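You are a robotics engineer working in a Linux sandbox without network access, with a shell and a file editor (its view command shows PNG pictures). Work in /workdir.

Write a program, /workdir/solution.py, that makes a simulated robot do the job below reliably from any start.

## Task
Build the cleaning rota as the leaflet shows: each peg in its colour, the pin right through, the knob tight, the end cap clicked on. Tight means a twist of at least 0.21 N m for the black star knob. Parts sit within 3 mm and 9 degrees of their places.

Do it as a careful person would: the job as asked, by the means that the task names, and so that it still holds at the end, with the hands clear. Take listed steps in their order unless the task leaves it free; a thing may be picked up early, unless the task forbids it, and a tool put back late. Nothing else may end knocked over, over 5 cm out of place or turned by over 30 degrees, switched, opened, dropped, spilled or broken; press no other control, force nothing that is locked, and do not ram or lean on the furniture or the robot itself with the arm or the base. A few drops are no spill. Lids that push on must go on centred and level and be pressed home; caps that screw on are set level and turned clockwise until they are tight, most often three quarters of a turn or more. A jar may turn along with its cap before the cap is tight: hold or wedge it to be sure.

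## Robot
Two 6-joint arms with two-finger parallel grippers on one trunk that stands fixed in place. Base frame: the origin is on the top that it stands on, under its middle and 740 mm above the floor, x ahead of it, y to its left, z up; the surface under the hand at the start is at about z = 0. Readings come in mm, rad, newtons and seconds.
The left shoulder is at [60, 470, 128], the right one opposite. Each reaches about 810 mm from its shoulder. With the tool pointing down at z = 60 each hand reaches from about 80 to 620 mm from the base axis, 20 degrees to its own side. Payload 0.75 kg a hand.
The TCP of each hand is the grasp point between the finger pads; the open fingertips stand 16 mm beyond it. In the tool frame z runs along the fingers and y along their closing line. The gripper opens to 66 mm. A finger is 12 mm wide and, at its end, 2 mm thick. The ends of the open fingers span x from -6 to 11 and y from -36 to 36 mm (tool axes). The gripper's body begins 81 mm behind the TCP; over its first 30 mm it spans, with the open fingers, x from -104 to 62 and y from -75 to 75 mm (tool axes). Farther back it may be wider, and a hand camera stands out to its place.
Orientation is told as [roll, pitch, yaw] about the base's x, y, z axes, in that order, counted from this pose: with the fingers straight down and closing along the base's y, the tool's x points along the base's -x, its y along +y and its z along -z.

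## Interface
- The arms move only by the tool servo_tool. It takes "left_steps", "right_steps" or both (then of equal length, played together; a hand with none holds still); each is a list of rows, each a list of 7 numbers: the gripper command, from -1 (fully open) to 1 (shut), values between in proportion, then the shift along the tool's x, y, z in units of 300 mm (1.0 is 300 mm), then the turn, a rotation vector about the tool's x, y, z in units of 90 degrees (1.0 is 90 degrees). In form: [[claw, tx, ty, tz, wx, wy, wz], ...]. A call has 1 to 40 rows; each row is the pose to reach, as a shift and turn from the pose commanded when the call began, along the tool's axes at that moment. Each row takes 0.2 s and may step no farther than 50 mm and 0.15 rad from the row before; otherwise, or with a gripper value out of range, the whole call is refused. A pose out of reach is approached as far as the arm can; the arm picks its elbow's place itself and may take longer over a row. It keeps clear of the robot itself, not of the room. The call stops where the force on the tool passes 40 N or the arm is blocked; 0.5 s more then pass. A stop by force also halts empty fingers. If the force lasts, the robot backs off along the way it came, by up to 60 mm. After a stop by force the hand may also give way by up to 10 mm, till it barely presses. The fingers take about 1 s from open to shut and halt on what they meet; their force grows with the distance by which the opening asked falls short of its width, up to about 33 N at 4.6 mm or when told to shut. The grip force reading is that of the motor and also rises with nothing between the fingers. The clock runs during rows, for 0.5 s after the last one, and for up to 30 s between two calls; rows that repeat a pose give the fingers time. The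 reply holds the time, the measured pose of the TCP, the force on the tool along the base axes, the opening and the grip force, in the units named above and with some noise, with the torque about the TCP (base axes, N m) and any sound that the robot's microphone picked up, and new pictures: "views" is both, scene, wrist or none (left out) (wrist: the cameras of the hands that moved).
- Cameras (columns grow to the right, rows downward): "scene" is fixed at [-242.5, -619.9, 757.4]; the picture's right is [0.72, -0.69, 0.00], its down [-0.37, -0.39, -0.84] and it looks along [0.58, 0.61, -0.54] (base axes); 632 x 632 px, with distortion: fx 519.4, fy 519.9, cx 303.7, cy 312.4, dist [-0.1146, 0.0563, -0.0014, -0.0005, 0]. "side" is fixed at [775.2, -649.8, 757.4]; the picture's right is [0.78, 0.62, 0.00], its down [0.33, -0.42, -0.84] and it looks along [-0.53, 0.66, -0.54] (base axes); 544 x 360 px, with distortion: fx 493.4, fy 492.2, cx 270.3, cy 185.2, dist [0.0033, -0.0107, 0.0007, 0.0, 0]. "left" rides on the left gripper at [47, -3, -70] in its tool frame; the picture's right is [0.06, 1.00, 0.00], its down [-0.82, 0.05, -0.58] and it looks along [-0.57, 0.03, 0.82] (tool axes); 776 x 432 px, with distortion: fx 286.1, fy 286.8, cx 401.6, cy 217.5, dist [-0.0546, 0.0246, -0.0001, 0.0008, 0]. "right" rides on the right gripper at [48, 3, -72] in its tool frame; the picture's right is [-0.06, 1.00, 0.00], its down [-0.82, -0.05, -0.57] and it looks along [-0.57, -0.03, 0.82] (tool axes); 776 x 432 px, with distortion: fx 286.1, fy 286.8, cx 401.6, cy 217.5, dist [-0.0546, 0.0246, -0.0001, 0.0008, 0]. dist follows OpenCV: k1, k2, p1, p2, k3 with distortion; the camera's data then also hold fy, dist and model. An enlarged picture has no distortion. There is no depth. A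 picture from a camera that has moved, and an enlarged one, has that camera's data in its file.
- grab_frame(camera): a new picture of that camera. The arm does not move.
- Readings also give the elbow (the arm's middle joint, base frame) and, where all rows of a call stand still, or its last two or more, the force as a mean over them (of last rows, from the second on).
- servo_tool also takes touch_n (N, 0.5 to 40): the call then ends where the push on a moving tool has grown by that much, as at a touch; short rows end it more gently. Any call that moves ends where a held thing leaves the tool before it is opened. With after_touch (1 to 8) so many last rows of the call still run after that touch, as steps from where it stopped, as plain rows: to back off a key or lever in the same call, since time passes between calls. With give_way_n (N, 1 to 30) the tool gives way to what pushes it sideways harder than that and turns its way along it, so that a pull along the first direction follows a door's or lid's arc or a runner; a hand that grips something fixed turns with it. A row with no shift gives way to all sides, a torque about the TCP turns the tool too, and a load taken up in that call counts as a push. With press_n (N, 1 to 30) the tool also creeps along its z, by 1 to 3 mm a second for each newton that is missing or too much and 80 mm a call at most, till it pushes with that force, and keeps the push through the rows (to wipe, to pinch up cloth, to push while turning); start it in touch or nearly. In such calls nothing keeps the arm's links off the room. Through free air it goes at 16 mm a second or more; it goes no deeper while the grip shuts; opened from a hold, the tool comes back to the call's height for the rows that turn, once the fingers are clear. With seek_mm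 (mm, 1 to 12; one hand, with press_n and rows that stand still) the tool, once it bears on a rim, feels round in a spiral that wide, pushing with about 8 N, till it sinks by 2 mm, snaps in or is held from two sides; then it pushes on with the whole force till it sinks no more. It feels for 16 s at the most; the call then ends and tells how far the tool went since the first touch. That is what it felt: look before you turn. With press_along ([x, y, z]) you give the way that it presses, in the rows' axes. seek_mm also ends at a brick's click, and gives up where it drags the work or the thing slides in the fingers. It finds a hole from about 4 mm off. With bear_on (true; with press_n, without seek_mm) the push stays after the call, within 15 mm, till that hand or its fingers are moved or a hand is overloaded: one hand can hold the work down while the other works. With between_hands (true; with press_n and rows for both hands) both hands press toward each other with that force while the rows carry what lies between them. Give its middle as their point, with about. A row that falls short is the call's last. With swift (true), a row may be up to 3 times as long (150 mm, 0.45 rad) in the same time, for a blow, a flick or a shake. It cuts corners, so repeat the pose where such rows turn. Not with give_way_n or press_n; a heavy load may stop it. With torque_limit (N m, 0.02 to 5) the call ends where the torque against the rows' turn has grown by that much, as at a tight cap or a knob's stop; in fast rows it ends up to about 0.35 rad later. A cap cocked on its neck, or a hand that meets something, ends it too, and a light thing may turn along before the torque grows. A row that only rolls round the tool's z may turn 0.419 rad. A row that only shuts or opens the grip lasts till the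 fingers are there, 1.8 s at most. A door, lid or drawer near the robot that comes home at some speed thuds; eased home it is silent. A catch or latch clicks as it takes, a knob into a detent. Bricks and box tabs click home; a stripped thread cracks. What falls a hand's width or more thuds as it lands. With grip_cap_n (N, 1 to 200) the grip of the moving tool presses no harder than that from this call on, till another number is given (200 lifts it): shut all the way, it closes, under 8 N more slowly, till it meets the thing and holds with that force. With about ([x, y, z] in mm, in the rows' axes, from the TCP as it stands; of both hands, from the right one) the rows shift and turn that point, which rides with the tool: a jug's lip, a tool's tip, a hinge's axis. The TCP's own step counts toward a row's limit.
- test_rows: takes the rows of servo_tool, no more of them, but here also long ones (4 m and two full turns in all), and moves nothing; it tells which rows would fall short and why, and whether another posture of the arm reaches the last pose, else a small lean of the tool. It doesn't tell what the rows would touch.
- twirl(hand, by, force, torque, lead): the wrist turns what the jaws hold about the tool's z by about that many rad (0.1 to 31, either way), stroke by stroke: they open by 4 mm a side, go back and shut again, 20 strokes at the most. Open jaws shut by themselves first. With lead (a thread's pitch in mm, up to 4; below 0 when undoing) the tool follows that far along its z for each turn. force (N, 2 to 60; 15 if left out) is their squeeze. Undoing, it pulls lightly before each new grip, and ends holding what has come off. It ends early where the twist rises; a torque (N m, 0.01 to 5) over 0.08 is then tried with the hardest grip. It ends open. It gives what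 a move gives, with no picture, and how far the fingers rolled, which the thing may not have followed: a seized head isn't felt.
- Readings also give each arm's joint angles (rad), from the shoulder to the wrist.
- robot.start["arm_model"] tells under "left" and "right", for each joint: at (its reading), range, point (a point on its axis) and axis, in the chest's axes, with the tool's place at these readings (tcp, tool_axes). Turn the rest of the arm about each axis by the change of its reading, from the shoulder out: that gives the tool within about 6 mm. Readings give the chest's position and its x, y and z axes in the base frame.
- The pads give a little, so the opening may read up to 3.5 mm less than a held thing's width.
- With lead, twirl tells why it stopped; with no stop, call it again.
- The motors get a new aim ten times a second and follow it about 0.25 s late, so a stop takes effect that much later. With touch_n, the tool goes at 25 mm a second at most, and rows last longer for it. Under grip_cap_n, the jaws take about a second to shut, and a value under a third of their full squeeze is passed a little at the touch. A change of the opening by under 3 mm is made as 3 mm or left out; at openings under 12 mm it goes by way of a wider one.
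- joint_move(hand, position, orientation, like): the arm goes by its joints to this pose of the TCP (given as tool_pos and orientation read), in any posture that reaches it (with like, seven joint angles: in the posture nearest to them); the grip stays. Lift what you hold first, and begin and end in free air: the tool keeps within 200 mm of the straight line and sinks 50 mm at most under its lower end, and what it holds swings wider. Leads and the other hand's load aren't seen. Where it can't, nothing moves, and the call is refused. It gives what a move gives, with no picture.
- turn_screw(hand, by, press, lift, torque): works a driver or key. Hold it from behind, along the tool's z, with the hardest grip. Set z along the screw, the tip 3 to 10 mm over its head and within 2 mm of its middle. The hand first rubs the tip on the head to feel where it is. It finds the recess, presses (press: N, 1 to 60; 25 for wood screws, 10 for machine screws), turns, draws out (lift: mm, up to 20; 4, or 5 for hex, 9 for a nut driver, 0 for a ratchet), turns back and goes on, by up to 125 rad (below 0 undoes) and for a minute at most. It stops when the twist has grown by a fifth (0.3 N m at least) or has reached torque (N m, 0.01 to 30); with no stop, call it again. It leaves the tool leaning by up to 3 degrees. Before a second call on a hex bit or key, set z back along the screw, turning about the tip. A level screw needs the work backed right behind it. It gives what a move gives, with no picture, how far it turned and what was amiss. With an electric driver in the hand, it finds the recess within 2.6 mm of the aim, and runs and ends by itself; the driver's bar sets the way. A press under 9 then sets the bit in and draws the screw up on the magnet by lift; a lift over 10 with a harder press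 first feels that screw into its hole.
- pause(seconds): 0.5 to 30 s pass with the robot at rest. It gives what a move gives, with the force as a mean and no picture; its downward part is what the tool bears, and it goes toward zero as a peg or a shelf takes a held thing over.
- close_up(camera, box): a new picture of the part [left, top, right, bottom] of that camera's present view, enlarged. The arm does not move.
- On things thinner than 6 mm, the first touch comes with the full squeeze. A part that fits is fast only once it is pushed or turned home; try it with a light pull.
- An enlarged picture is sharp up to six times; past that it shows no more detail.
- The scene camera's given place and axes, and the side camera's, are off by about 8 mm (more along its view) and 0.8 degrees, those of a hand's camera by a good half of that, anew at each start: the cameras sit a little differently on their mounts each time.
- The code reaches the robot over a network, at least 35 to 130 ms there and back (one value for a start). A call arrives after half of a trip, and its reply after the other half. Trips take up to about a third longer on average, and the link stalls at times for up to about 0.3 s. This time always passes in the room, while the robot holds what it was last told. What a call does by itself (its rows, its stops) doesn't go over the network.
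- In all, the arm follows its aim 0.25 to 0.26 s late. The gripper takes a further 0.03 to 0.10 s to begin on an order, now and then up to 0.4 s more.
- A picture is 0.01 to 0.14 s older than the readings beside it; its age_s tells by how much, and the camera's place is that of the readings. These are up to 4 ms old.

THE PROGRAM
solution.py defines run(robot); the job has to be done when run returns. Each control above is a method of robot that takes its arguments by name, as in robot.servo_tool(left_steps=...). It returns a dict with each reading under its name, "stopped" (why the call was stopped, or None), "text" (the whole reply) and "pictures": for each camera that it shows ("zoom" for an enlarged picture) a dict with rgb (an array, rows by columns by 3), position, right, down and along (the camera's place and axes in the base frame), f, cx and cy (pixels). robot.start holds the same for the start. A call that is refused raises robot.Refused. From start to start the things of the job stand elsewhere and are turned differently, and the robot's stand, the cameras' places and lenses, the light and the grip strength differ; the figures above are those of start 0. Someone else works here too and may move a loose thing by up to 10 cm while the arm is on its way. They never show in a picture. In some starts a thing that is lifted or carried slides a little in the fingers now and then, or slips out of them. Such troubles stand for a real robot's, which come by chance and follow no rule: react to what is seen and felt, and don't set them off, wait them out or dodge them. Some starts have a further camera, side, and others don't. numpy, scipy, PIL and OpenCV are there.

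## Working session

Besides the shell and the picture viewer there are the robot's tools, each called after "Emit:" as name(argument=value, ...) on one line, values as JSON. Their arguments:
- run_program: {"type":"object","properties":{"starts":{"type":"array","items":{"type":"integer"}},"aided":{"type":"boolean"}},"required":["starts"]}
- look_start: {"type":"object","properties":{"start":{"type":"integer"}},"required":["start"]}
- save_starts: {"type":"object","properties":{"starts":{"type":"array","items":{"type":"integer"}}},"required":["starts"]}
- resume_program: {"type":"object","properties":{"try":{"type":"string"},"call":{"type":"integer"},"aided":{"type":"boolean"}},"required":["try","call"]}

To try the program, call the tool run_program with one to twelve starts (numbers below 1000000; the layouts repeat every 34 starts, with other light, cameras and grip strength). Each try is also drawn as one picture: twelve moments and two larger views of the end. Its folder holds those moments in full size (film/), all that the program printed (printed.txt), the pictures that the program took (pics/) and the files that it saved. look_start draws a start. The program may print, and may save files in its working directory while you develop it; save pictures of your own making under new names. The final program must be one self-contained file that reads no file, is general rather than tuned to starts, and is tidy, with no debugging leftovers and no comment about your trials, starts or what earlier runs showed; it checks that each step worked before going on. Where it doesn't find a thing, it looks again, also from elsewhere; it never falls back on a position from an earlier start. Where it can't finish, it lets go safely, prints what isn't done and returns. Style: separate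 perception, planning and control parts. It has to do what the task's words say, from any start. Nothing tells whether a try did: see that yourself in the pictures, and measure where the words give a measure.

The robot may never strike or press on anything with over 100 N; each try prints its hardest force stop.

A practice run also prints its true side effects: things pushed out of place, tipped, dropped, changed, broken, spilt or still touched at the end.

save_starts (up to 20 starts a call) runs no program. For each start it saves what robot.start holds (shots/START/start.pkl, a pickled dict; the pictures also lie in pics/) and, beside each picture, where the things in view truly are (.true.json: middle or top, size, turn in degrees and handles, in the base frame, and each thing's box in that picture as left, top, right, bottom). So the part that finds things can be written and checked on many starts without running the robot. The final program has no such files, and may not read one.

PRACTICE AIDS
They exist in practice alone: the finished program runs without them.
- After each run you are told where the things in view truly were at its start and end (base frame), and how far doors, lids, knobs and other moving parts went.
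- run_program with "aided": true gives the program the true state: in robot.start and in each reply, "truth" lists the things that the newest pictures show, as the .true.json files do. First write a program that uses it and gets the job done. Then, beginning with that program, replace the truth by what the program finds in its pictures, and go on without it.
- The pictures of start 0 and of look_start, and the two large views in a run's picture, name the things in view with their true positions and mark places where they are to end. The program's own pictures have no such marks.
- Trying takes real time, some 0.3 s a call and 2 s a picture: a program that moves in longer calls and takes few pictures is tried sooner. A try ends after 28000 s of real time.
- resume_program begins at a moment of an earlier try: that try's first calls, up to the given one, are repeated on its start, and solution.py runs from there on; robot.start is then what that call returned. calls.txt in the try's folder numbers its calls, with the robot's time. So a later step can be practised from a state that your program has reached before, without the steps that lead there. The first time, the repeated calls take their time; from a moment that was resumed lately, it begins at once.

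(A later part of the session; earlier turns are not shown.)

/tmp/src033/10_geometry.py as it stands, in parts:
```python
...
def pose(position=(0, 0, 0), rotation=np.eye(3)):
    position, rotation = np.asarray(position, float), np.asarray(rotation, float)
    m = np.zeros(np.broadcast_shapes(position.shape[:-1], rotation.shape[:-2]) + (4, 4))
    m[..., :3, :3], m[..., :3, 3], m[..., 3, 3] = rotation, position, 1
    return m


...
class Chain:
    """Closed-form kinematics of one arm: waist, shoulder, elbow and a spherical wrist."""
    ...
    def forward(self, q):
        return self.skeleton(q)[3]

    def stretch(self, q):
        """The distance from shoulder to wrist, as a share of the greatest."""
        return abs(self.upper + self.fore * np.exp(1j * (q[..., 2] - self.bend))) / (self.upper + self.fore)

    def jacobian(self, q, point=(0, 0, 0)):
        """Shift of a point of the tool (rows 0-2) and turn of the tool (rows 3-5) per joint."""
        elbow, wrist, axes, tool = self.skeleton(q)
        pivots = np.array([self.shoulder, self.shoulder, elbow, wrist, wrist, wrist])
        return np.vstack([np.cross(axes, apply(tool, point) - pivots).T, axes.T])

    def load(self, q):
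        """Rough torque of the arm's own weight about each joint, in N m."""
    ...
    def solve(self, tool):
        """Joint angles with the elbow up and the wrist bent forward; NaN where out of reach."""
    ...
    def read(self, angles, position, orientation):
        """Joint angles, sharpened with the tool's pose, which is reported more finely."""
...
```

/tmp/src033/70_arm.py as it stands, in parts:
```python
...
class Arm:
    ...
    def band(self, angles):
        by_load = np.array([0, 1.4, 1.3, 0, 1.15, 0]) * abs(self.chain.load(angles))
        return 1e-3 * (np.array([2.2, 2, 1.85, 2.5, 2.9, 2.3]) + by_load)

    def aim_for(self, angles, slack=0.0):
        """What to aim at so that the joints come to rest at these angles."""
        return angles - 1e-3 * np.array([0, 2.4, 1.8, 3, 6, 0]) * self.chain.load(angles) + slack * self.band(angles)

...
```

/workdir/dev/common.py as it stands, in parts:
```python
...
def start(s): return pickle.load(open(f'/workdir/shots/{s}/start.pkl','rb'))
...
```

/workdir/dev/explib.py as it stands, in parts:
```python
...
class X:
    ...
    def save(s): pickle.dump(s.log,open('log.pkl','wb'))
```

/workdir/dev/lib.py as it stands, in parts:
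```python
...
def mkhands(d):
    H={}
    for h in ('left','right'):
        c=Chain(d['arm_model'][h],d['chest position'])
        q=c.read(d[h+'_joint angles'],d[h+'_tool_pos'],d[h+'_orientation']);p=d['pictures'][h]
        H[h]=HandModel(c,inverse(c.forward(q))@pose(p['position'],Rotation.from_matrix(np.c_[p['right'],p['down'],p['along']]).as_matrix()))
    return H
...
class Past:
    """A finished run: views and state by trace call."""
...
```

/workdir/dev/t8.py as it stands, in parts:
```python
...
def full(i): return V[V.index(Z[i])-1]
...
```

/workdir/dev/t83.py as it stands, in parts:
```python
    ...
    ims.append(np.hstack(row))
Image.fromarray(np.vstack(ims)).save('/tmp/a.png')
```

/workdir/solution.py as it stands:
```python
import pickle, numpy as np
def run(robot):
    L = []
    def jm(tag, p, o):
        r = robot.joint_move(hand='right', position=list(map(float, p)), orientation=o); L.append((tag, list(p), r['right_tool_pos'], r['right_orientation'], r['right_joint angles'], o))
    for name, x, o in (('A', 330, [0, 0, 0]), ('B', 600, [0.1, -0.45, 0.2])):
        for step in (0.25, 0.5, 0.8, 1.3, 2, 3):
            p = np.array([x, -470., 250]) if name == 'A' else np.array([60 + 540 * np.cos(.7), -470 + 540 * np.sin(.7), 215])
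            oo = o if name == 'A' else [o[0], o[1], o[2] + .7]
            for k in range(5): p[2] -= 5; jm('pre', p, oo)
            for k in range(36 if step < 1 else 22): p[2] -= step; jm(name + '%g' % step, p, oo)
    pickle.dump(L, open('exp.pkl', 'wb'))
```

Emit:
run_program(starts=[0], aided=true)

```text
start 0: the program ran to its end; ended at 320 s after 408 calls; force stops 0; side effects: none; picture: runs/035_start0/film.png
truly, at the start (base frame, mm): rota board middle [328.0, 367.0, 55.0], turned -89.0 degrees; flat spacer middle [160.0, -46.0, 4.0], turned -175.0 degrees; rota disc middle [236.0, 622.0, 14.0], turned -61.0 degrees; red room peg middle [321.0, 72.0, 26.0], turned -90.0 degrees; orange room peg middle [369.0, 118.0, 26.0], turned -90.0 degrees; yellow room peg middle [321.0, 164.0, 26.0], turned -90.0 degrees; green room peg middle [333.0, -40.0, 20.0], turned 119.0 degrees; blue room peg middle [369.0, 72.0, 26.0], turned -90.0 degrees; purple room peg middle [267.0, 210.0, 20.0], turned 39.0 degrees; black room peg middle [320.0, 207.0, 20.0], turned 96.0 degrees; white room peg middle [369.0, 26.0, 26.0], turned -90.0 degrees; red pointer middle [430.0, 675.0, 4.0], turned -118.0 degrees; lock pin middle [415.0, -35.0, 7.0], turned 80.0 degrees; tall collar middle [251.0, 167.0, 10.0], turned -4.0 degrees; title plate middle [430.0, 124.0, 31.0], turned -90.0 degrees; black star knob middle [226.0, 53.0, 8.0], turned 11.0 degrees
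truly, at the end (base frame, mm): rota board middle [328.0, 367.0, 55.0], turned -89.0 degrees; flat spacer middle [160.0, -46.0, 4.0], turned -175.0 degrees; rota disc middle [236.0, 622.0, 14.0], turned -61.0 degrees; red room peg middle [321.0, 72.0, 26.0], turned -90.0 degrees; orange room peg middle [369.0, 118.0, 26.0], turned -90.0 degrees; yellow room peg middle [321.0, 164.0, 26.0], turned -90.0 degrees; green room peg middle [333.0, -40.0, 20.0], turned 119.0 degrees; blue room peg middle [369.0, 72.0, 26.0], turned -90.0 degrees; purple room peg middle [267.0, 210.0, 20.0], turned 39.0 degrees; black room peg middle [320.0, 207.0, 20.0], turned 96.0 degrees; white room peg middle [369.0, 26.0, 26.0], turned -90.0 degrees; red pointer middle [430.0, 675.0, 4.0], turned -118.0 degrees; lock pin middle [415.0, -35.0, 7.0], turned 80.0 degrees; tall collar middle [251.0, 167.0, 10.0], turned -4.0 degrees; title plate middle [430.0, 124.0, 31.0], turned -90.0 degrees; black star knob middle [226.0, 53.0, 8.0], turned 11.0 degrees
```

```bash
cd /workdir && python3 - <<'EOF'
import pickle,numpy as np
np.set_printoptions(precision=1,suppress=True,linewidth=220)
L=pickle.load(open('runs/035_start0/exp.pkl','rb'))
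for tag in dict.fromkeys(l[0] for l in L if l[0]!='pre'):
    a=.7*(tag[0]=='B');R=np.array([[np.cos(a),np.sin(a),0],[-np.sin(a),np.cos(a),0],[0,0,1]])
    E=np.array([np.subtract(l[2],l[1]) for l in L if l[0]==tag])@R.T;k=np.arange(len(E));c=np.polyfit(k,E,1);D=E-np.outer(k,c[0])-c[1]
    print(tag,'mean',E.mean(0),'drift',c[0]*len(k),'std %.2f %.2f %.2f'%tuple(D.std(0)),' '.join('%d'%x for x in np.rint(10*(E[:,0]-E[:,0].mean()))))
print(np.array([l[4] for l in L if l[0]=='B0.5'])[:,[1,3,5]].T*1000%1000)
EOF
```

```text
A0.25 mean [-0.9 -0.4 -1.2] drift [ 0.3  0.3 -0. ] std 0.17 0.08 0.20 -3 1 -1 -1 -1 2 -2 -3 -3 -4 0 0 0 -3 -3 0 -1 -1 -1 -1 2 1 0 -1 -2 2 2 2 -2 -2 2 2 1 0 4 3
A0.5 mean [-0.7 -0.3 -1.3] drift [-0.2  0.   0.7] std 0.19 0.12 0.31 1 0 0 2 1 1 -2 -2 1 1 0 1 5 4 1 -2 3 3 1 -1 -3 -3 0 4 0 2 -2 1 -2 0 0 -1 -2 0 -3 1
A0.8 mean [-0.7 -0.2 -1.4] drift [-0.4 -0.   1.7] std 0.20 0.11 0.33 3 2 2 2 1 2 1 4 -1 3 -2 4 -1 1 4 -4 1 0 2 2 -2 -3 -3 0 0 0 2 -1 1 1 -4 -3 -3 1 -4 0
A1.3 mean [-0.6 -0.1 -1.8] drift [-0.3 -0.   2.4] std 0.23 0.12 0.34 1 2 3 -3 3 -2 1 5 -2 3 -4 0 4 -1 1 -1 -3 -1 -3 1 -2 -1
A2 mean [-0.6 -0.1 -1.5] drift [-0.5 -0.1  2.6] std 0.20 0.12 0.43 1 1 1 3 1 0 3 1 -2 3 0 1 0 5 -5 0 -2 -2 -5 1 -5 -2
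A3 mean [-0.6 -0.2 -2. ] drift [-1.4  0.2  4.9] std 0.27 0.08 0.49 12 8 7 2 4 5 3 -2 1 0 -5 0 -2 -6 -4 0 -3 -3 0 -6 -3 -8
B0.25 mean [-1.2  0.2 -5.9] drift [-0.2 -0.5 -1.6] std 0.19 0.11 0.51 1 1 2 2 2 1 0 0 4 2 1 1 2 2 -2 -2 -1 -1 -2 -2 -2 -2 -2 0 0 0 0 -2 -2 -2 -2 -2 -1 4 3 3
B0.5 mean [-0.9 -0.2 -7. ] drift [-0.5 -0.2  1.1] std 0.21 0.11 0.44 5 5 2 3 2 2 3 3 3 3 0 -1 -2 -3 -3 1 1 1 -2 -3 -1 -1 -2 -2 -2 -2 -2 -2 -2 3 3 0 -4 -5 0 0
B0.8 mean [-1.  -0.5 -7.2] drift [-1.  -0.2  3.9] std 0.28 0.09 0.56 7 8 5 7 7 7 6 4 1 1 -4 -4 1 1 1 1 -1 -3 -4 0 -4 -5 -3 2 -2 -2 2 -1 -1 -6 -6 -6 -1 -4 -2 0
B1.3 mean [-0.9 -0.6 -8. ] drift [-0.9  0.1  5.8] std 0.28 0.09 0.63 8 6 7 4 5 2 0 -2 -3 -3 -3 0 -4 1 -2 -6 -4 -2 3 -4 0 -2
B2 mean [-1.1 -0.6 -6.8] drift [-1.1 -0.1  7.8] std 0.27 0.10 0.68 9 10 4 3 1 3 2 -2 1 -3 3 -1 -4 1 -5 -1 -4 -2 -9 0 -3 -2
B3 mean [-1.  -0.5 -7.6] drift [-1.2  0.2 12.5] std 0.32 0.11 1.22 6 9 8 7 6 3 0 -1 -3 -1 -6 0 -7 -4 2 -1 -2 -7 -4 0 -5 -1
[[374. 374. 374. 374. 374. 374. 374. 374. 374. 374. 374. 374. 374. 374. 374. 374. 374. 374. 374. 374. 374. 375. 375. 375. 375. 375. 375. 375. 375. 375. 375. 375. 375. 375. 375. 375.]
 [274. 276. 278. 279. 279. 281. 281. 285. 286. 288. 290. 292. 293. 297. 297. 297. 299. 299. 304. 304. 304. 304. 309. 309. 309. 311. 314. 316. 316. 316. 316. 318. 323. 323. 323. 323.]
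 [117. 115. 115. 114. 112. 110. 110. 107. 105. 105. 103. 101. 100.  98.  96.  94.  94.  94.  89.  89.  87.  87.  82.  82.  82.  82.  77.  75.  75.  72.  72.  72.  68.  68.  65.  65.]]
```

```bash
cd /workdir/dev; cat > t86.py <<'EOF'
from lib import *
L=pickle.load(open('../runs/035_start0/exp.pkl','rb'));c=mkhands(start(0))['right'].chain
im=np.full((640,1200,3),255,np.uint8)
for r,g in enumerate('AB'):
    for k,tag in enumerate(t for t in dict.fromkeys(l[0] for l in L) if t[0]==g):
        i=[n for n,l in enumerate(L) if l[0]==tag];S=L[i[0]-5:i[-1]+1]
        A=np.array([c.solve(pose(l[1],Rotation.from_euler('xyz',l[5]).as_matrix()@TOOL_DOWN)) for l in S]);Q=np.array([c.read(l[4],l[2],l[3]) for l in S]);z=np.array([S[0][1][2]-l[1][2] for l in S])
        for m,j in enumerate((1,2,4)):
            cv2.polylines(im,[np.c_[400*m+10+z*4.3,320*r+160-(Q-A)[:,j]*7000].astype(np.int32)],False,[(255,0,0),(0,160,0),(0,0,255),(200,150,0),(200,0,200),(0,0,0)][k],1,cv2.LINE_AA)
            for v in(-20,-10,0,10,20): cv2.putText(im,'%d'%v,(400*m,320*r+164-7*v),0,.35,(0,0,0))
    print(g,A[0],A[-1]-A[0],c.load(A[0]))
Image.fromarray(im).save('/tmp/a.png')
EOF
python3 t86.py
```

```text
A [ 0.   -0.29  1.82  0.    1.61  0.  ] [ 0.    0.03  0.26  0.   -0.29  0.  ] [0.   3.66 4.32 0.   0.14 0.  ]
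B [ 0.62  0.36  1.21  0.24  1.17 -0.35] [ 0.    0.04  0.23  0.04 -0.26 -0.08] [ 0.    8.21  4.67 -0.24  0.47  0.01]
```

View /tmp/a.png

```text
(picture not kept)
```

```bash
cd /workdir/dev && cat > t87.py <<'EOF'
from lib import *
np.set_printoptions(precision=0,suppress=True,linewidth=200)
for a in sys.argv[1:]:
    run,n0,n1=a.split(':');P=Past(run);last=None
    for n in range(int(n0),int(n1)+1):
        name,kw,r,_=P.L[n]
        if name!='joint_move': continue
        h=kw['hand'];A=Arm.__new__(Arm);c=A.chain=P.H[h].chain;aim=np.array(kw['like'])[Chain.JOINTS]*c.sign;q=c.read(r[h+'_joint angles'],r[h+'_tool_pos'],r[h+'_orientation'])
        if last is None: print(run,h,'q',q*100,'stretch %.3f'%c.stretch(q),'band',A.band(q)*1e3);last=q,aim,r['t']
        f=lambda v:' '.join('%3d'%x for x in np.rint(v[:5]*1e3))
        print(n,'daim',f(aim-last[1]),'| dq',f(q-last[0]),'| pull',f(aim-A.aim_for(q)),'| %.2f'%(r['t']-last[2]),*[t[2:6] for t in P.T if int(t[0])==n and t[1]=='down'][0]);last=q,aim,r['t']
EOF
python3 t87.py 033_start7:354:368 033_start13:458:472; grep -n "down" ../runs/033_start10/trace.txt | awk -F'[: ]+' '$2>316 && $2<430 {printf "%s:%s(%.1f,%.1f) ",$2,$4,sqrt($5*$5+$6*$6),$7}'
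```

```text
033_start7 right q [139.  85.  72.  -4. 135.  10.] stretch 0.966 band [ 2. 17.  8.  2.  3.  2.]
354 daim   0   0   0   0   0 | dq   0   0   0   0   0 | pull  -3  19   2   0  -1 | 0.00 28 0.34 0.62 0.58
355 daim  -1   2   4   7  -8 | dq  -2   6   1   2  -4 | pull  -2  15   5   5  -5 | 0.80 25 -0.48 0.48 1.15
356 daim   4  -1  11  -3 -12 | dq   0   0   5   0 -10 | pull   2  13  12   2  -7 | 0.80 22 -0.66 -0.54 -0.34
359 daim   0  -3  16   0 -13 | dq   0   0  11   0  -9 | pull   1  10  17   1 -11 | 2.00 19.5 -0.36 -0.29 0.59
360 daim   0  -1  10   0  -9 | dq   0   0  11   0  -9 | pull   1   9  16   2 -11 | 0.80 17.8 -0.08 0.30 2.60
361 daim  -1   0  10   0 -10 | dq   0   0  13   0 -14 | pull   0  10  12   2  -8 | 0.80 15 0.07 0.35 3.66
362 daim   0   0   7   0  -7 | dq  -1  -1  10   1  -9 | pull   1  10   8   1  -6 | 0.80 13 -0.25 0.94 4.54
363 daim   1   1   6   0  -7 | dq   0   0   2   0  -5 | pull   2  11  12   0  -8 | 0.70 10.5 -0.28 0.36 2.60
364 daim   0   1   6   0  -6 | dq   1   1   9  -1  -7 | pull   1  11   9   0  -8 | 0.80 8.6 0.09 0.99 3.88
365 daim  -1   1   4   0  -5 | dq   0   1   0   0  -3 | pull   0  12  13   0 -10 | 0.80 6.6 0.12 0.42 2.10
366 daim   0   1   5   0  -6 | dq   0   0  10   0 -10 | pull   0  13   8   0  -6 | 0.80 4.7 0.12 0.75 3.06
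367 daim   0   1   4   0  -5 | dq   0   1   0   0  -2 | pull   0  13  12   0  -9 | 0.70 2.7 0.29 0.36 1.53
368 daim  -1   1   5   0  -6 | dq   0   2   5   0  -8 | pull  -1  12  12   0  -7 | 0.80 0.8 0.36 -0.03 2.29
033_start13 right q [110.  70. 107.  21.  99. -48.] stretch 0.907 band [ 2. 16.  8.  2.  3.  2.]
458 daim   0   0   0   0   0 | dq   0   0   0   0   0 | pull  -2  15  -3   0   1 | 0.00 28 1.80 1.44 4.21
459 daim  -1   1   9   2 -11 | dq   0   3  -1   0   0 | pull  -3  14   6   3 -10 | 0.90 25 1.56 1.54 2.64
460 daim   0   2   6   1 -10 | dq   0   2   1  -1  -6 | pull  -4  14  12   5 -13 | 0.80 22 0.76 0.75 0.45
463 daim   1   4   0   0  -4 | dq   0   3   1   0  -6 | pull  -2  15  11   5 -12 | 2.20 19.5 0.20 0.40 -0.12
464 daim   0   2   2   0  -4 | dq   0   3   0   0  -2 | pull  -1  13  13   5 -14 | 0.80 17.8 0.00 0.31 0.08
465 daim   1   3   5   1  -7 | dq   0   3   0   0  -6 | pull  -1  13  18   6 -15 | 0.90 15 -0.64 -0.49 -1.05
466 daim   1   1   5   1  -6 | dq   0   1   5   0  -8 | pull   0  13  18   6 -14 | 0.80 13 -1.03 -0.60 -1.40
467 daim   1   2   6   1  -8 | dq  -2   1  16   9 -17 | pull   4  14   9  -2  -5 | 0.80 10.5 -1.05 0.06 0.84
468 daim   1   1   4   0  -5 | dq   0  -1   6   0  -7 | pull   5  16   7  -2  -3 | 0.90 8.6 -1.11 0.09 0.12
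469 daim   0   2   3   1  -5 | dq   1   2   1   1  -5 | pull   4  16   9  -2  -4 | 0.80 6.6 -0.90 -0.54 -0.81
470 daim  -1   2   4   1  -6 | dq   0   1   9   0  -8 | pull   4  17   4  -2  -1 | 0.80 4.7 -0.51 0.29 0.44
471 daim   0   2   3   1  -5 | dq   0   1   2   1  -4 | pull   4  17   5  -2  -2 | 0.90 2.7 -0.52 0.21 -0.15
472 daim   0   2   4   1  -6 | dq   0   2   2   1  -3 | pull   4  17   7  -2  -5 | 0.80 0.8 -0.46 0.23 -0.49
330:28(0.8,2.0) 331:25(1.1,0.9) 332:22(0.5,-0.2) 335:19.5(0.6,0.1) 336:17.8(1.1,1.4) 337:16.9(0.9,0.7) 338:16.3(0.6,0.7) 342:28(1.2,0.3) 343:25(1.5,2.1) 344:22(1.9,2.4) 347:19.5(1.9,1.5) 348:17.8(1.3,0.6) 349:16.9(1.3,0.4) 350:16.3(1.2,0.3) 354:28(0.8,-0.6) 355:25(1.2,0.6) 356:22(0.9,1.4) 359:19.5(0.8,1.3) 360:17.8(0.7,0.9) 361:16.9(0.7,1.2) 362:16.3(0.8,1.0) 366:28(0.9,-0.1) 367:25(1.1,1.6) 368:22(0.9,1.1) 371:19.5(2.1,2.1) 372:17.8(2.3,1.6) 373:16.9(1.3,1.1) 374:16.3(1.1,1.1) 378:28(0.5,0.1) 379:25(1.1,0.7) 380:22(1.5,1.5) 383:19.5(0.9,2.4) 384:17.8(1.0,1.0) 385:16.9(0.8,0.7) 386:16.3(0.8,0.7) 390:28(0.4,0.3) 391:25(0.7,2.0) 392:22(0.8,0.4) 395:19.5(2.0,2.3) 396:17.8(1.1,1.3) 397:16.9(0.9,0.5) 398:16.3(0.9,0.5) 402:28(1.2,-0.5) 403:25(1.3,1.4) 404:22(0.8,1.4) 407:19.5(2.1,1.3) 408:17.8(1.7,1.0) 409:16.9(1.7,1.4) 410:16.3(1.7,1.6) 414:28(0.4,-0.2) 415:25(1.4,0.5) 416:22(1.5,1.1) 419:19.5(0.7,0.7) 420:17.8(0.3,0.8) 421:15(0.2,-0.2) 422:13(0.3,0.2) 423:10.5(0.4,0.2) 424:8.6(0.6,0.3) 425:6.6(1.1,-0.3) 426:4.7(1.6,0.7) 427:2.7(1.6,1.2) 428:0.8(1.7,0.8) 
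```

```bash
cd /workdir/dev && cat > t88.py <<'EOF'
from lib import *
L=pickle.load(open('../runs/035_start0/exp.pkl','rb'));c=mkhands(start(0))['right'].chain
im=np.full((700,1300,3),255,np.uint8);per=np.arange(1.0,4.0,.03);F=np.zeros((3,len(per)));N=0
for k,tag in enumerate(t for t in dict.fromkeys(l[0] for l in L) if t!='pre'):
    S=[l for l in L if l[0]==tag];Q=np.array([c.read(l[4],l[2],l[3]) for l in S]);p=np.array([l[2] for l in S])
    if np.ptp(Q[:,1])>.004: print(tag,'shoulder moves',np.ptp(Q[:,1]));continue
    q=Q.copy();t=np.arange(len(q))
    for j in(0,1,3,5): q[:,j]=np.polyval(np.polyfit(t,Q[:,j],2),t)
    for i in range(len(q)):
        J=c.jacobian(q[i])[:3][:,[0,2,4]];q[i,[0,2,4]]+=np.linalg.solve(J,p[i]-c.forward(q[i])[:3,3])
    d=np.diff(q,axis=0)*1e3;print(tag,'e',' '.join('%.1f'%x for x in d[:26,2]));print('      w',' '.join('%.1f'%-x for x in d[:26,4]))
EOF
python3 t88.py
```

```text
A0.25 e 0.6 -0.0 0.3 0.3 0.6 3.0 0.3 1.6 0.3 0.9 0.3 0.3 2.0 0.3 0.6 0.6 0.9 1.9 0.3 0.9 0.3 -0.1 1.6 0.3 0.9 0.3
      w 2.6 -1.0 0.3 0.3 2.1 1.1 -0.2 1.7 -0.2 3.0 0.3 0.3 0.6 0.3 2.1 0.1 1.0 2.0 0.3 2.5 -0.2 -0.6 1.2 -0.2 3.0 0.2
A0.5 e 0.3 0.6 1.3 0.3 2.9 3.0 0.3 1.3 2.6 0.3 3.3 0.9 0.3 1.6 2.3 0.9 0.3 3.6 2.0 3.6 0.3 1.3 -0.1 2.3 0.9 2.0
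      w -0.2 0.6 2.3 -0.2 3.1 1.6 0.3 2.8 2.8 -0.2 4.0 3.0 -0.2 0.2 1.0 3.5 0.3 2.9 1.1 3.0 0.3 2.9 1.9 0.5 2.0 0.2
A0.8 e 0.7 4.0 3.3 0.7 4.0 0.3 1.3 5.3 1.6 4.0 1.3 5.0 0.3 0.6 5.6 1.6 2.6 1.3 2.3 4.6 0.6 4.9 0.6 0.2 5.2 0.6
      w 0.2 4.2 3.5 0.2 4.8 -0.2 2.9 3.2 3.7 1.8 4.4 2.9 1.3 2.1 2.2 4.2 2.4 2.4 2.5 3.2 0.1 5.6 2.1 0.2 6.0 1.6
A1.3 e 6.4 1.8 8.1 0.4 5.7 5.0 1.7 5.4 3.3 5.7 3.0 1.6 6.0 3.9 3.3 5.3 0.9 5.2 3.9 4.5 3.5
      w 7.4 2.4 5.8 3.4 3.8 7.0 3.9 2.4 6.2 2.8 5.3 3.8 4.2 5.5 2.7 5.0 2.0 5.0 6.5 3.8 4.6
A2 shoulder moves 0.008845497800911428
A3 shoulder moves 0.016699878503774135
B0.25 shoulder moves 0.005543940757249732
B0.5 e 1.7 0.9 1.8 1.3 1.0 0.7 3.7 0.5 1.4 2.2 2.9 0.5 4.1 0.2 0.5 0.2 0.6 5.0 0.4 0.5 0.2 4.8 0.5 0.2 0.2 5.5
      w 1.8 -0.5 2.3 1.3 1.0 1.2 4.2 0.2 1.8 0.6 2.8 0.2 3.8 0.2 2.9 0.2 0.6 4.3 -0.4 1.7 0.2 4.7 0.6 0.2 0.2 6.9
B0.8 e 1.6 5.0 4.1 0.7 1.0 1.5 3.6 2.2 4.4 3.9 0.3 0.2 3.5 5.0 0.6 3.1 2.8 0.5 0.4 6.6 0.5 0.1 0.9 6.6 0.6 0.4
      w 2.5 3.6 5.8 0.7 1.2 0.8 3.2 0.6 5.0 2.1 0.3 2.4 4.5 5.4 0.7 2.6 2.4 0.2 2.3 5.5 0.1 1.2 3.7 5.7 0.6 2.9
B1.3 e 8.4 2.2 2.3 7.2 3.2 4.1 4.9 3.2 4.9 3.2 0.5 5.0 0.6 6.6 4.4 1.6 5.7 0.2 3.9 1.4 4.2
      w 7.8 3.2 1.0 8.5 2.1 3.9 4.2 3.6 5.3 3.7 2.5 3.6 3.0 6.3 3.3 3.1 7.6 2.9 1.2 3.6 4.3
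B2 shoulder moves 0.008386830377627497
B3 shoulder moves 0.02009810414746671
```

```bash
cd /workdir; wc -l src/*; cat dev/build.sh
```

```text
   19 src/00_head.py
  156 src/10_geometry.py
  173 src/20_parts.py
   72 src/25_kit.py
  176 src/30_views.py
   59 src/35_colour.py
  112 src/40_fit.py
   85 src/45_votes.py
  273 src/50_scene.py
  230 src/60_plan.py
  171 src/70_arm.py
  377 src/80_build.py
 1903 total
#!/bin/bash
# usage: build.sh [extra files...]  (no extra: final)
cd /workdir; cat src/*.py "$@" > solution.py; python3 -m py_compile solution.py && wc -l solution.py
```

```bash
cd /workdir; cat src/70_arm.py
```

```text
# ======================================================================================
# Control: one arm
# ======================================================================================

def reachable(angles):
    if not np.isfinite(angles).all():
        raise Setback("the pose is out of reach")
    return np.asarray(angles)


class Arm:
    """Drives one arm. Each joint sags under its load and trails its aim by a band of friction; the arm
    keeps track of where in that band each joint stands (slack) and aims past the goal accordingly."""

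    WIDE = 66.0

    def __init__(self, robot, side):
        self.robot, self.side, self.sounds = robot, side, ""
        self.chain = Chain(robot.start["arm_model"][side], robot.start["chest position"])
        self.note(robot.start)
        picture = robot.start["pictures"][side]
        axes = Rotation.from_matrix(np.c_[picture["right"], picture["down"], picture["along"]])
        camera = pose(picture["position"], axes.as_matrix())
        self.hand = HandModel(self.chain, inverse(self.chain.forward(self.angles)) @ camera)
        self.aim, self.slack, self.asked_opening = self.aim_for(self.angles), np.zeros(6), self.WIDE
        self.lack, self.glides = np.zeros(6), 0

    def note(self, reply):
        self.reply = reply  # DEV
        self.opening, self.push = reply[self.side + "_width"], reply[self.side + "_ft_force"][2]
        self.sounds += str(reply.get("heard") or "")
        self.angles = self.chain.read(*(reply[f"{self.side}_{key}"]
                                        for key in ("joint angles", "tool_pos", "orientation")))

    @property
    def tool(self):
        return self.hand.tool(self.angles)

    def band(self, angles):
        by_load = np.array([0, 1.4, 1.3, 0, 1.15, 0]) * abs(self.chain.load(angles))
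        return 1e-3 * (np.array([2.2, 2, 1.85, 2.5, 2.9, 2.3]) + by_load)

    def aim_for(self, angles, slack=0.0):
        """What to aim at so that the joints come to rest at these angles."""
        return angles - 1e-3 * np.array([0, 2.4, 1.8, 3, 6, 0]) * self.chain.load(angles) + slack * self.band(angles)

    def rows(self, aims):
        steps = inverse(self.chain.forward(self.aim)) @ self.chain.forward(np.array(aims))
        claw = np.full(len(aims), 1 - 2 * min(self.asked_opening / self.WIDE, 1))
        return np.c_[claw, steps[:, :3, 3] / 300, vector_of(steps[:, :3, :3]) / (np.pi / 2)].round(7).tolist()

    def send(self, control, aims, **arguments):
        """Gives the robot an order that leads through these aims. Returns whether a torque limit ended it."""
        try:
            reply = control(**arguments)
        except self.robot.Refused as refusal:
            raise Setback(refusal) from refusal
        self.note(reply)
        if stop := reply["stopped"]:
            TRACE("STOP", stop)  # DEV
            self.aim, self.slack = self.aim_for(self.angles), np.zeros(6)
            if "torque_limit" in arguments and "torque" in stop:
                return True
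            raise Setback(stop)
        for aim in aims:
            self.aim, self.slack = aim, np.clip(self.slack + (aim - self.aim) / self.band(aim), -1, 1)
        return False

    def play(self, aims, **options):
        """Sends the arm through these joint aims, one to a row. Returns whether a torque limit ended it."""
        batches = np.split(reachable(aims), range(20, len(aims), 20))
        return any(self.send(self.robot.servo_tool, batch, **{self.side + "_steps": self.rows(batch)}, **options)
                   for batch in batches)

    def glide(self, tool, point):
        """One short step down, made by the joints, which ends more exactly than a row. An order that
        turns the tool scatters more, so the later steps only bring one point of the tool to its place.
        From step to step, the arm learns what its aims lack."""
        def eased(new, old):
            return new if turns else shifted(old, apply(new, point) - apply(old, point))

        turns = self.glides < 3 or length(vector_of(tool[:3, :3] @ self.tool[:3, :3].T)) > 0.02
        goal, ahead = reachable(self.hand.solve(shifted(eased(tool, self.tool), np.outer([0, -20], UP))))
        slack, band = np.clip((ahead - self.angles) / 1.2e-3, -1, 1), self.band(goal)
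        order = eased(self.chain.forward(self.aim_for(goal, slack) + self.lack), self.chain.forward(self.aim))
        aim, like = reachable(self.chain.solve(order)), np.zeros(7)
        pull, like[Chain.JOINTS] = aim - self.lack - self.aim_for(self.angles), aim * self.chain.sign
        expected = self.angles + pull - np.clip(pull, -band, band)
        self.send(self.robot.joint_move, [aim], hand=self.side, position=order[:3, 3].tolist(), like=like.tolist(),
                  orientation=Rotation.from_matrix(order[:3, :3] @ TOOL_DOWN).as_euler("xyz").tolist())
        self.slack, self.glides = slack, self.glides + 1
        self.lack += (expected - self.angles) / min(self.glides, 8)

    def look(self):
        reply = self.robot.servo_tool(**{self.side + "_steps": self.rows([self.aim])}, views="wrist")
        self.note(reply)
        return View(reply["pictures"][self.side], self.hand, self.angles, self.opening)

    def close_up(self, view, point):
        """An enlarged view of what the latest view shows round a point."""
        half = view.size // 6
        middle = view.project(point).clip(half, view.size - half).astype(int)
        left, top, right, bottom = box = np.r_[middle - half, middle + half].tolist()
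        picture = self.robot.close_up(camera=self.side, box=box)["pictures"]["zoom"]
        enlarged = View(picture, self.hand, self.angles, self.opening)
        enlarged.exposure = enlarged.rgb.mean() / view.rgb[top:bottom, left:right].mean()
        return enlarged

    def set_fingers(self, opening):
        self.asked_opening = opening
        self.play([self.aim] * 2)

    def ease(self):
        """Stops pressing on whatever the hand touches."""
        self.play([self.aim_for(self.angles)] * 2)
        self.slack = np.zeros(6)

    def roll(self, angle, sink=0.0, **options):
        """Turns the last joint, while the tool sinks by so much."""
        change = np.linalg.solve(self.chain.jacobian(self.angles), [0, 0, -sink, 0, 0, 0]) + [0, 0, 0, 0, 0, angle]
        return self.play(self.aim + np.outer(np.linspace(0.05, 1, 20), change), **options)

    def travel(self, route):
        """Follows straight lines between joint waypoints through free air, easing in and out."""
        path = [self.angles]
        for goal in reachable(route):
            tools = self.chain.forward(np.linspace(path[-1], goal, 11))
            steps = inverse(tools[:-1]) @ tools[1:]
            count = 10 * max(length(steps[:, :3, 3]).max() / 34, length(vector_of(steps[:, :3, :3])).max() / 0.105)
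            path += list(np.linspace(path[-1], goal, int(count) + 2)[1:])
        path = [(2 * path[0] + path[1]) / 3, *path[1:-1], (path[-2] + 3 * path[-1]) / 4, path[-1], path[-1]]
        last, way, slack, aims = self.angles, np.zeros(6), self.slack, []
        for angles in path:
            moves = abs(angles - last) > 1e-3
            way, last = np.where(moves, np.sign(angles - last), way), np.where(moves, angles, last)
            slack = np.clip(slack + way, -1, 1)
            aims.append(self.aim_for(last, slack))
        self.play(aims)
        self.aim, self.lack, self.glides = self.aim_for(self.angles, self.slack), np.zeros(6), 0

    def straight(self, shift, point, count):
        """Poses to aim at, none of them turned, that move a point of the tool in equal steps."""
        angles, slack, goals = self.angles, self.slack, [self.chain.forward(self.aim)]
        for _ in range(count):
            band, jacobian = self.band(angles), self.chain.jacobian(angles, point)
            per_mm, order = np.linalg.inv(jacobian)[:, :3], np.zeros(3)
            for _ in range(40):
                pull = slack * band + per_mm @ order
                moved = pull - np.clip(pull, -band, band)
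                order += 0.7 * (self.hand.as_read(shift) / count - jacobian[:3] @ moved)
            angles, slack = angles + moved, (pull - moved) / band
            goals.append(shifted(goals[-1], order))
        return goals

    def slide(self, shift, point=PAD, step=12.0):
        """Moves a point of the tool along a straight line."""
        start, *goals = self.straight(shift, point, int(length(shift) / step) + 1)
        # The motors ignore a row of about a millimetre, so a small one goes by a detour.
        order = (goals[-1] - start)[:3, 3]
        detour = [shifted(start, -1.4 * unit(order))] if length(order) < 1.4 else []
        self.play(self.chain.solve(np.array(detour + goals + goals[-1:])))

    def approach(self, point, target):
        """Slides a point of the tool slowly to a target. A sideways miss as small as the arm's own
        scatter is corrected only in part. Returns what is left to go."""
        miss = target - apply(self.tool, point)
        share = 1 - 0.2 / (0.2 + length(miss[:2]) ** 2)
        self.slide(miss * [share, share, 1], point, 4)
        return target - apply(self.tool, point)
```

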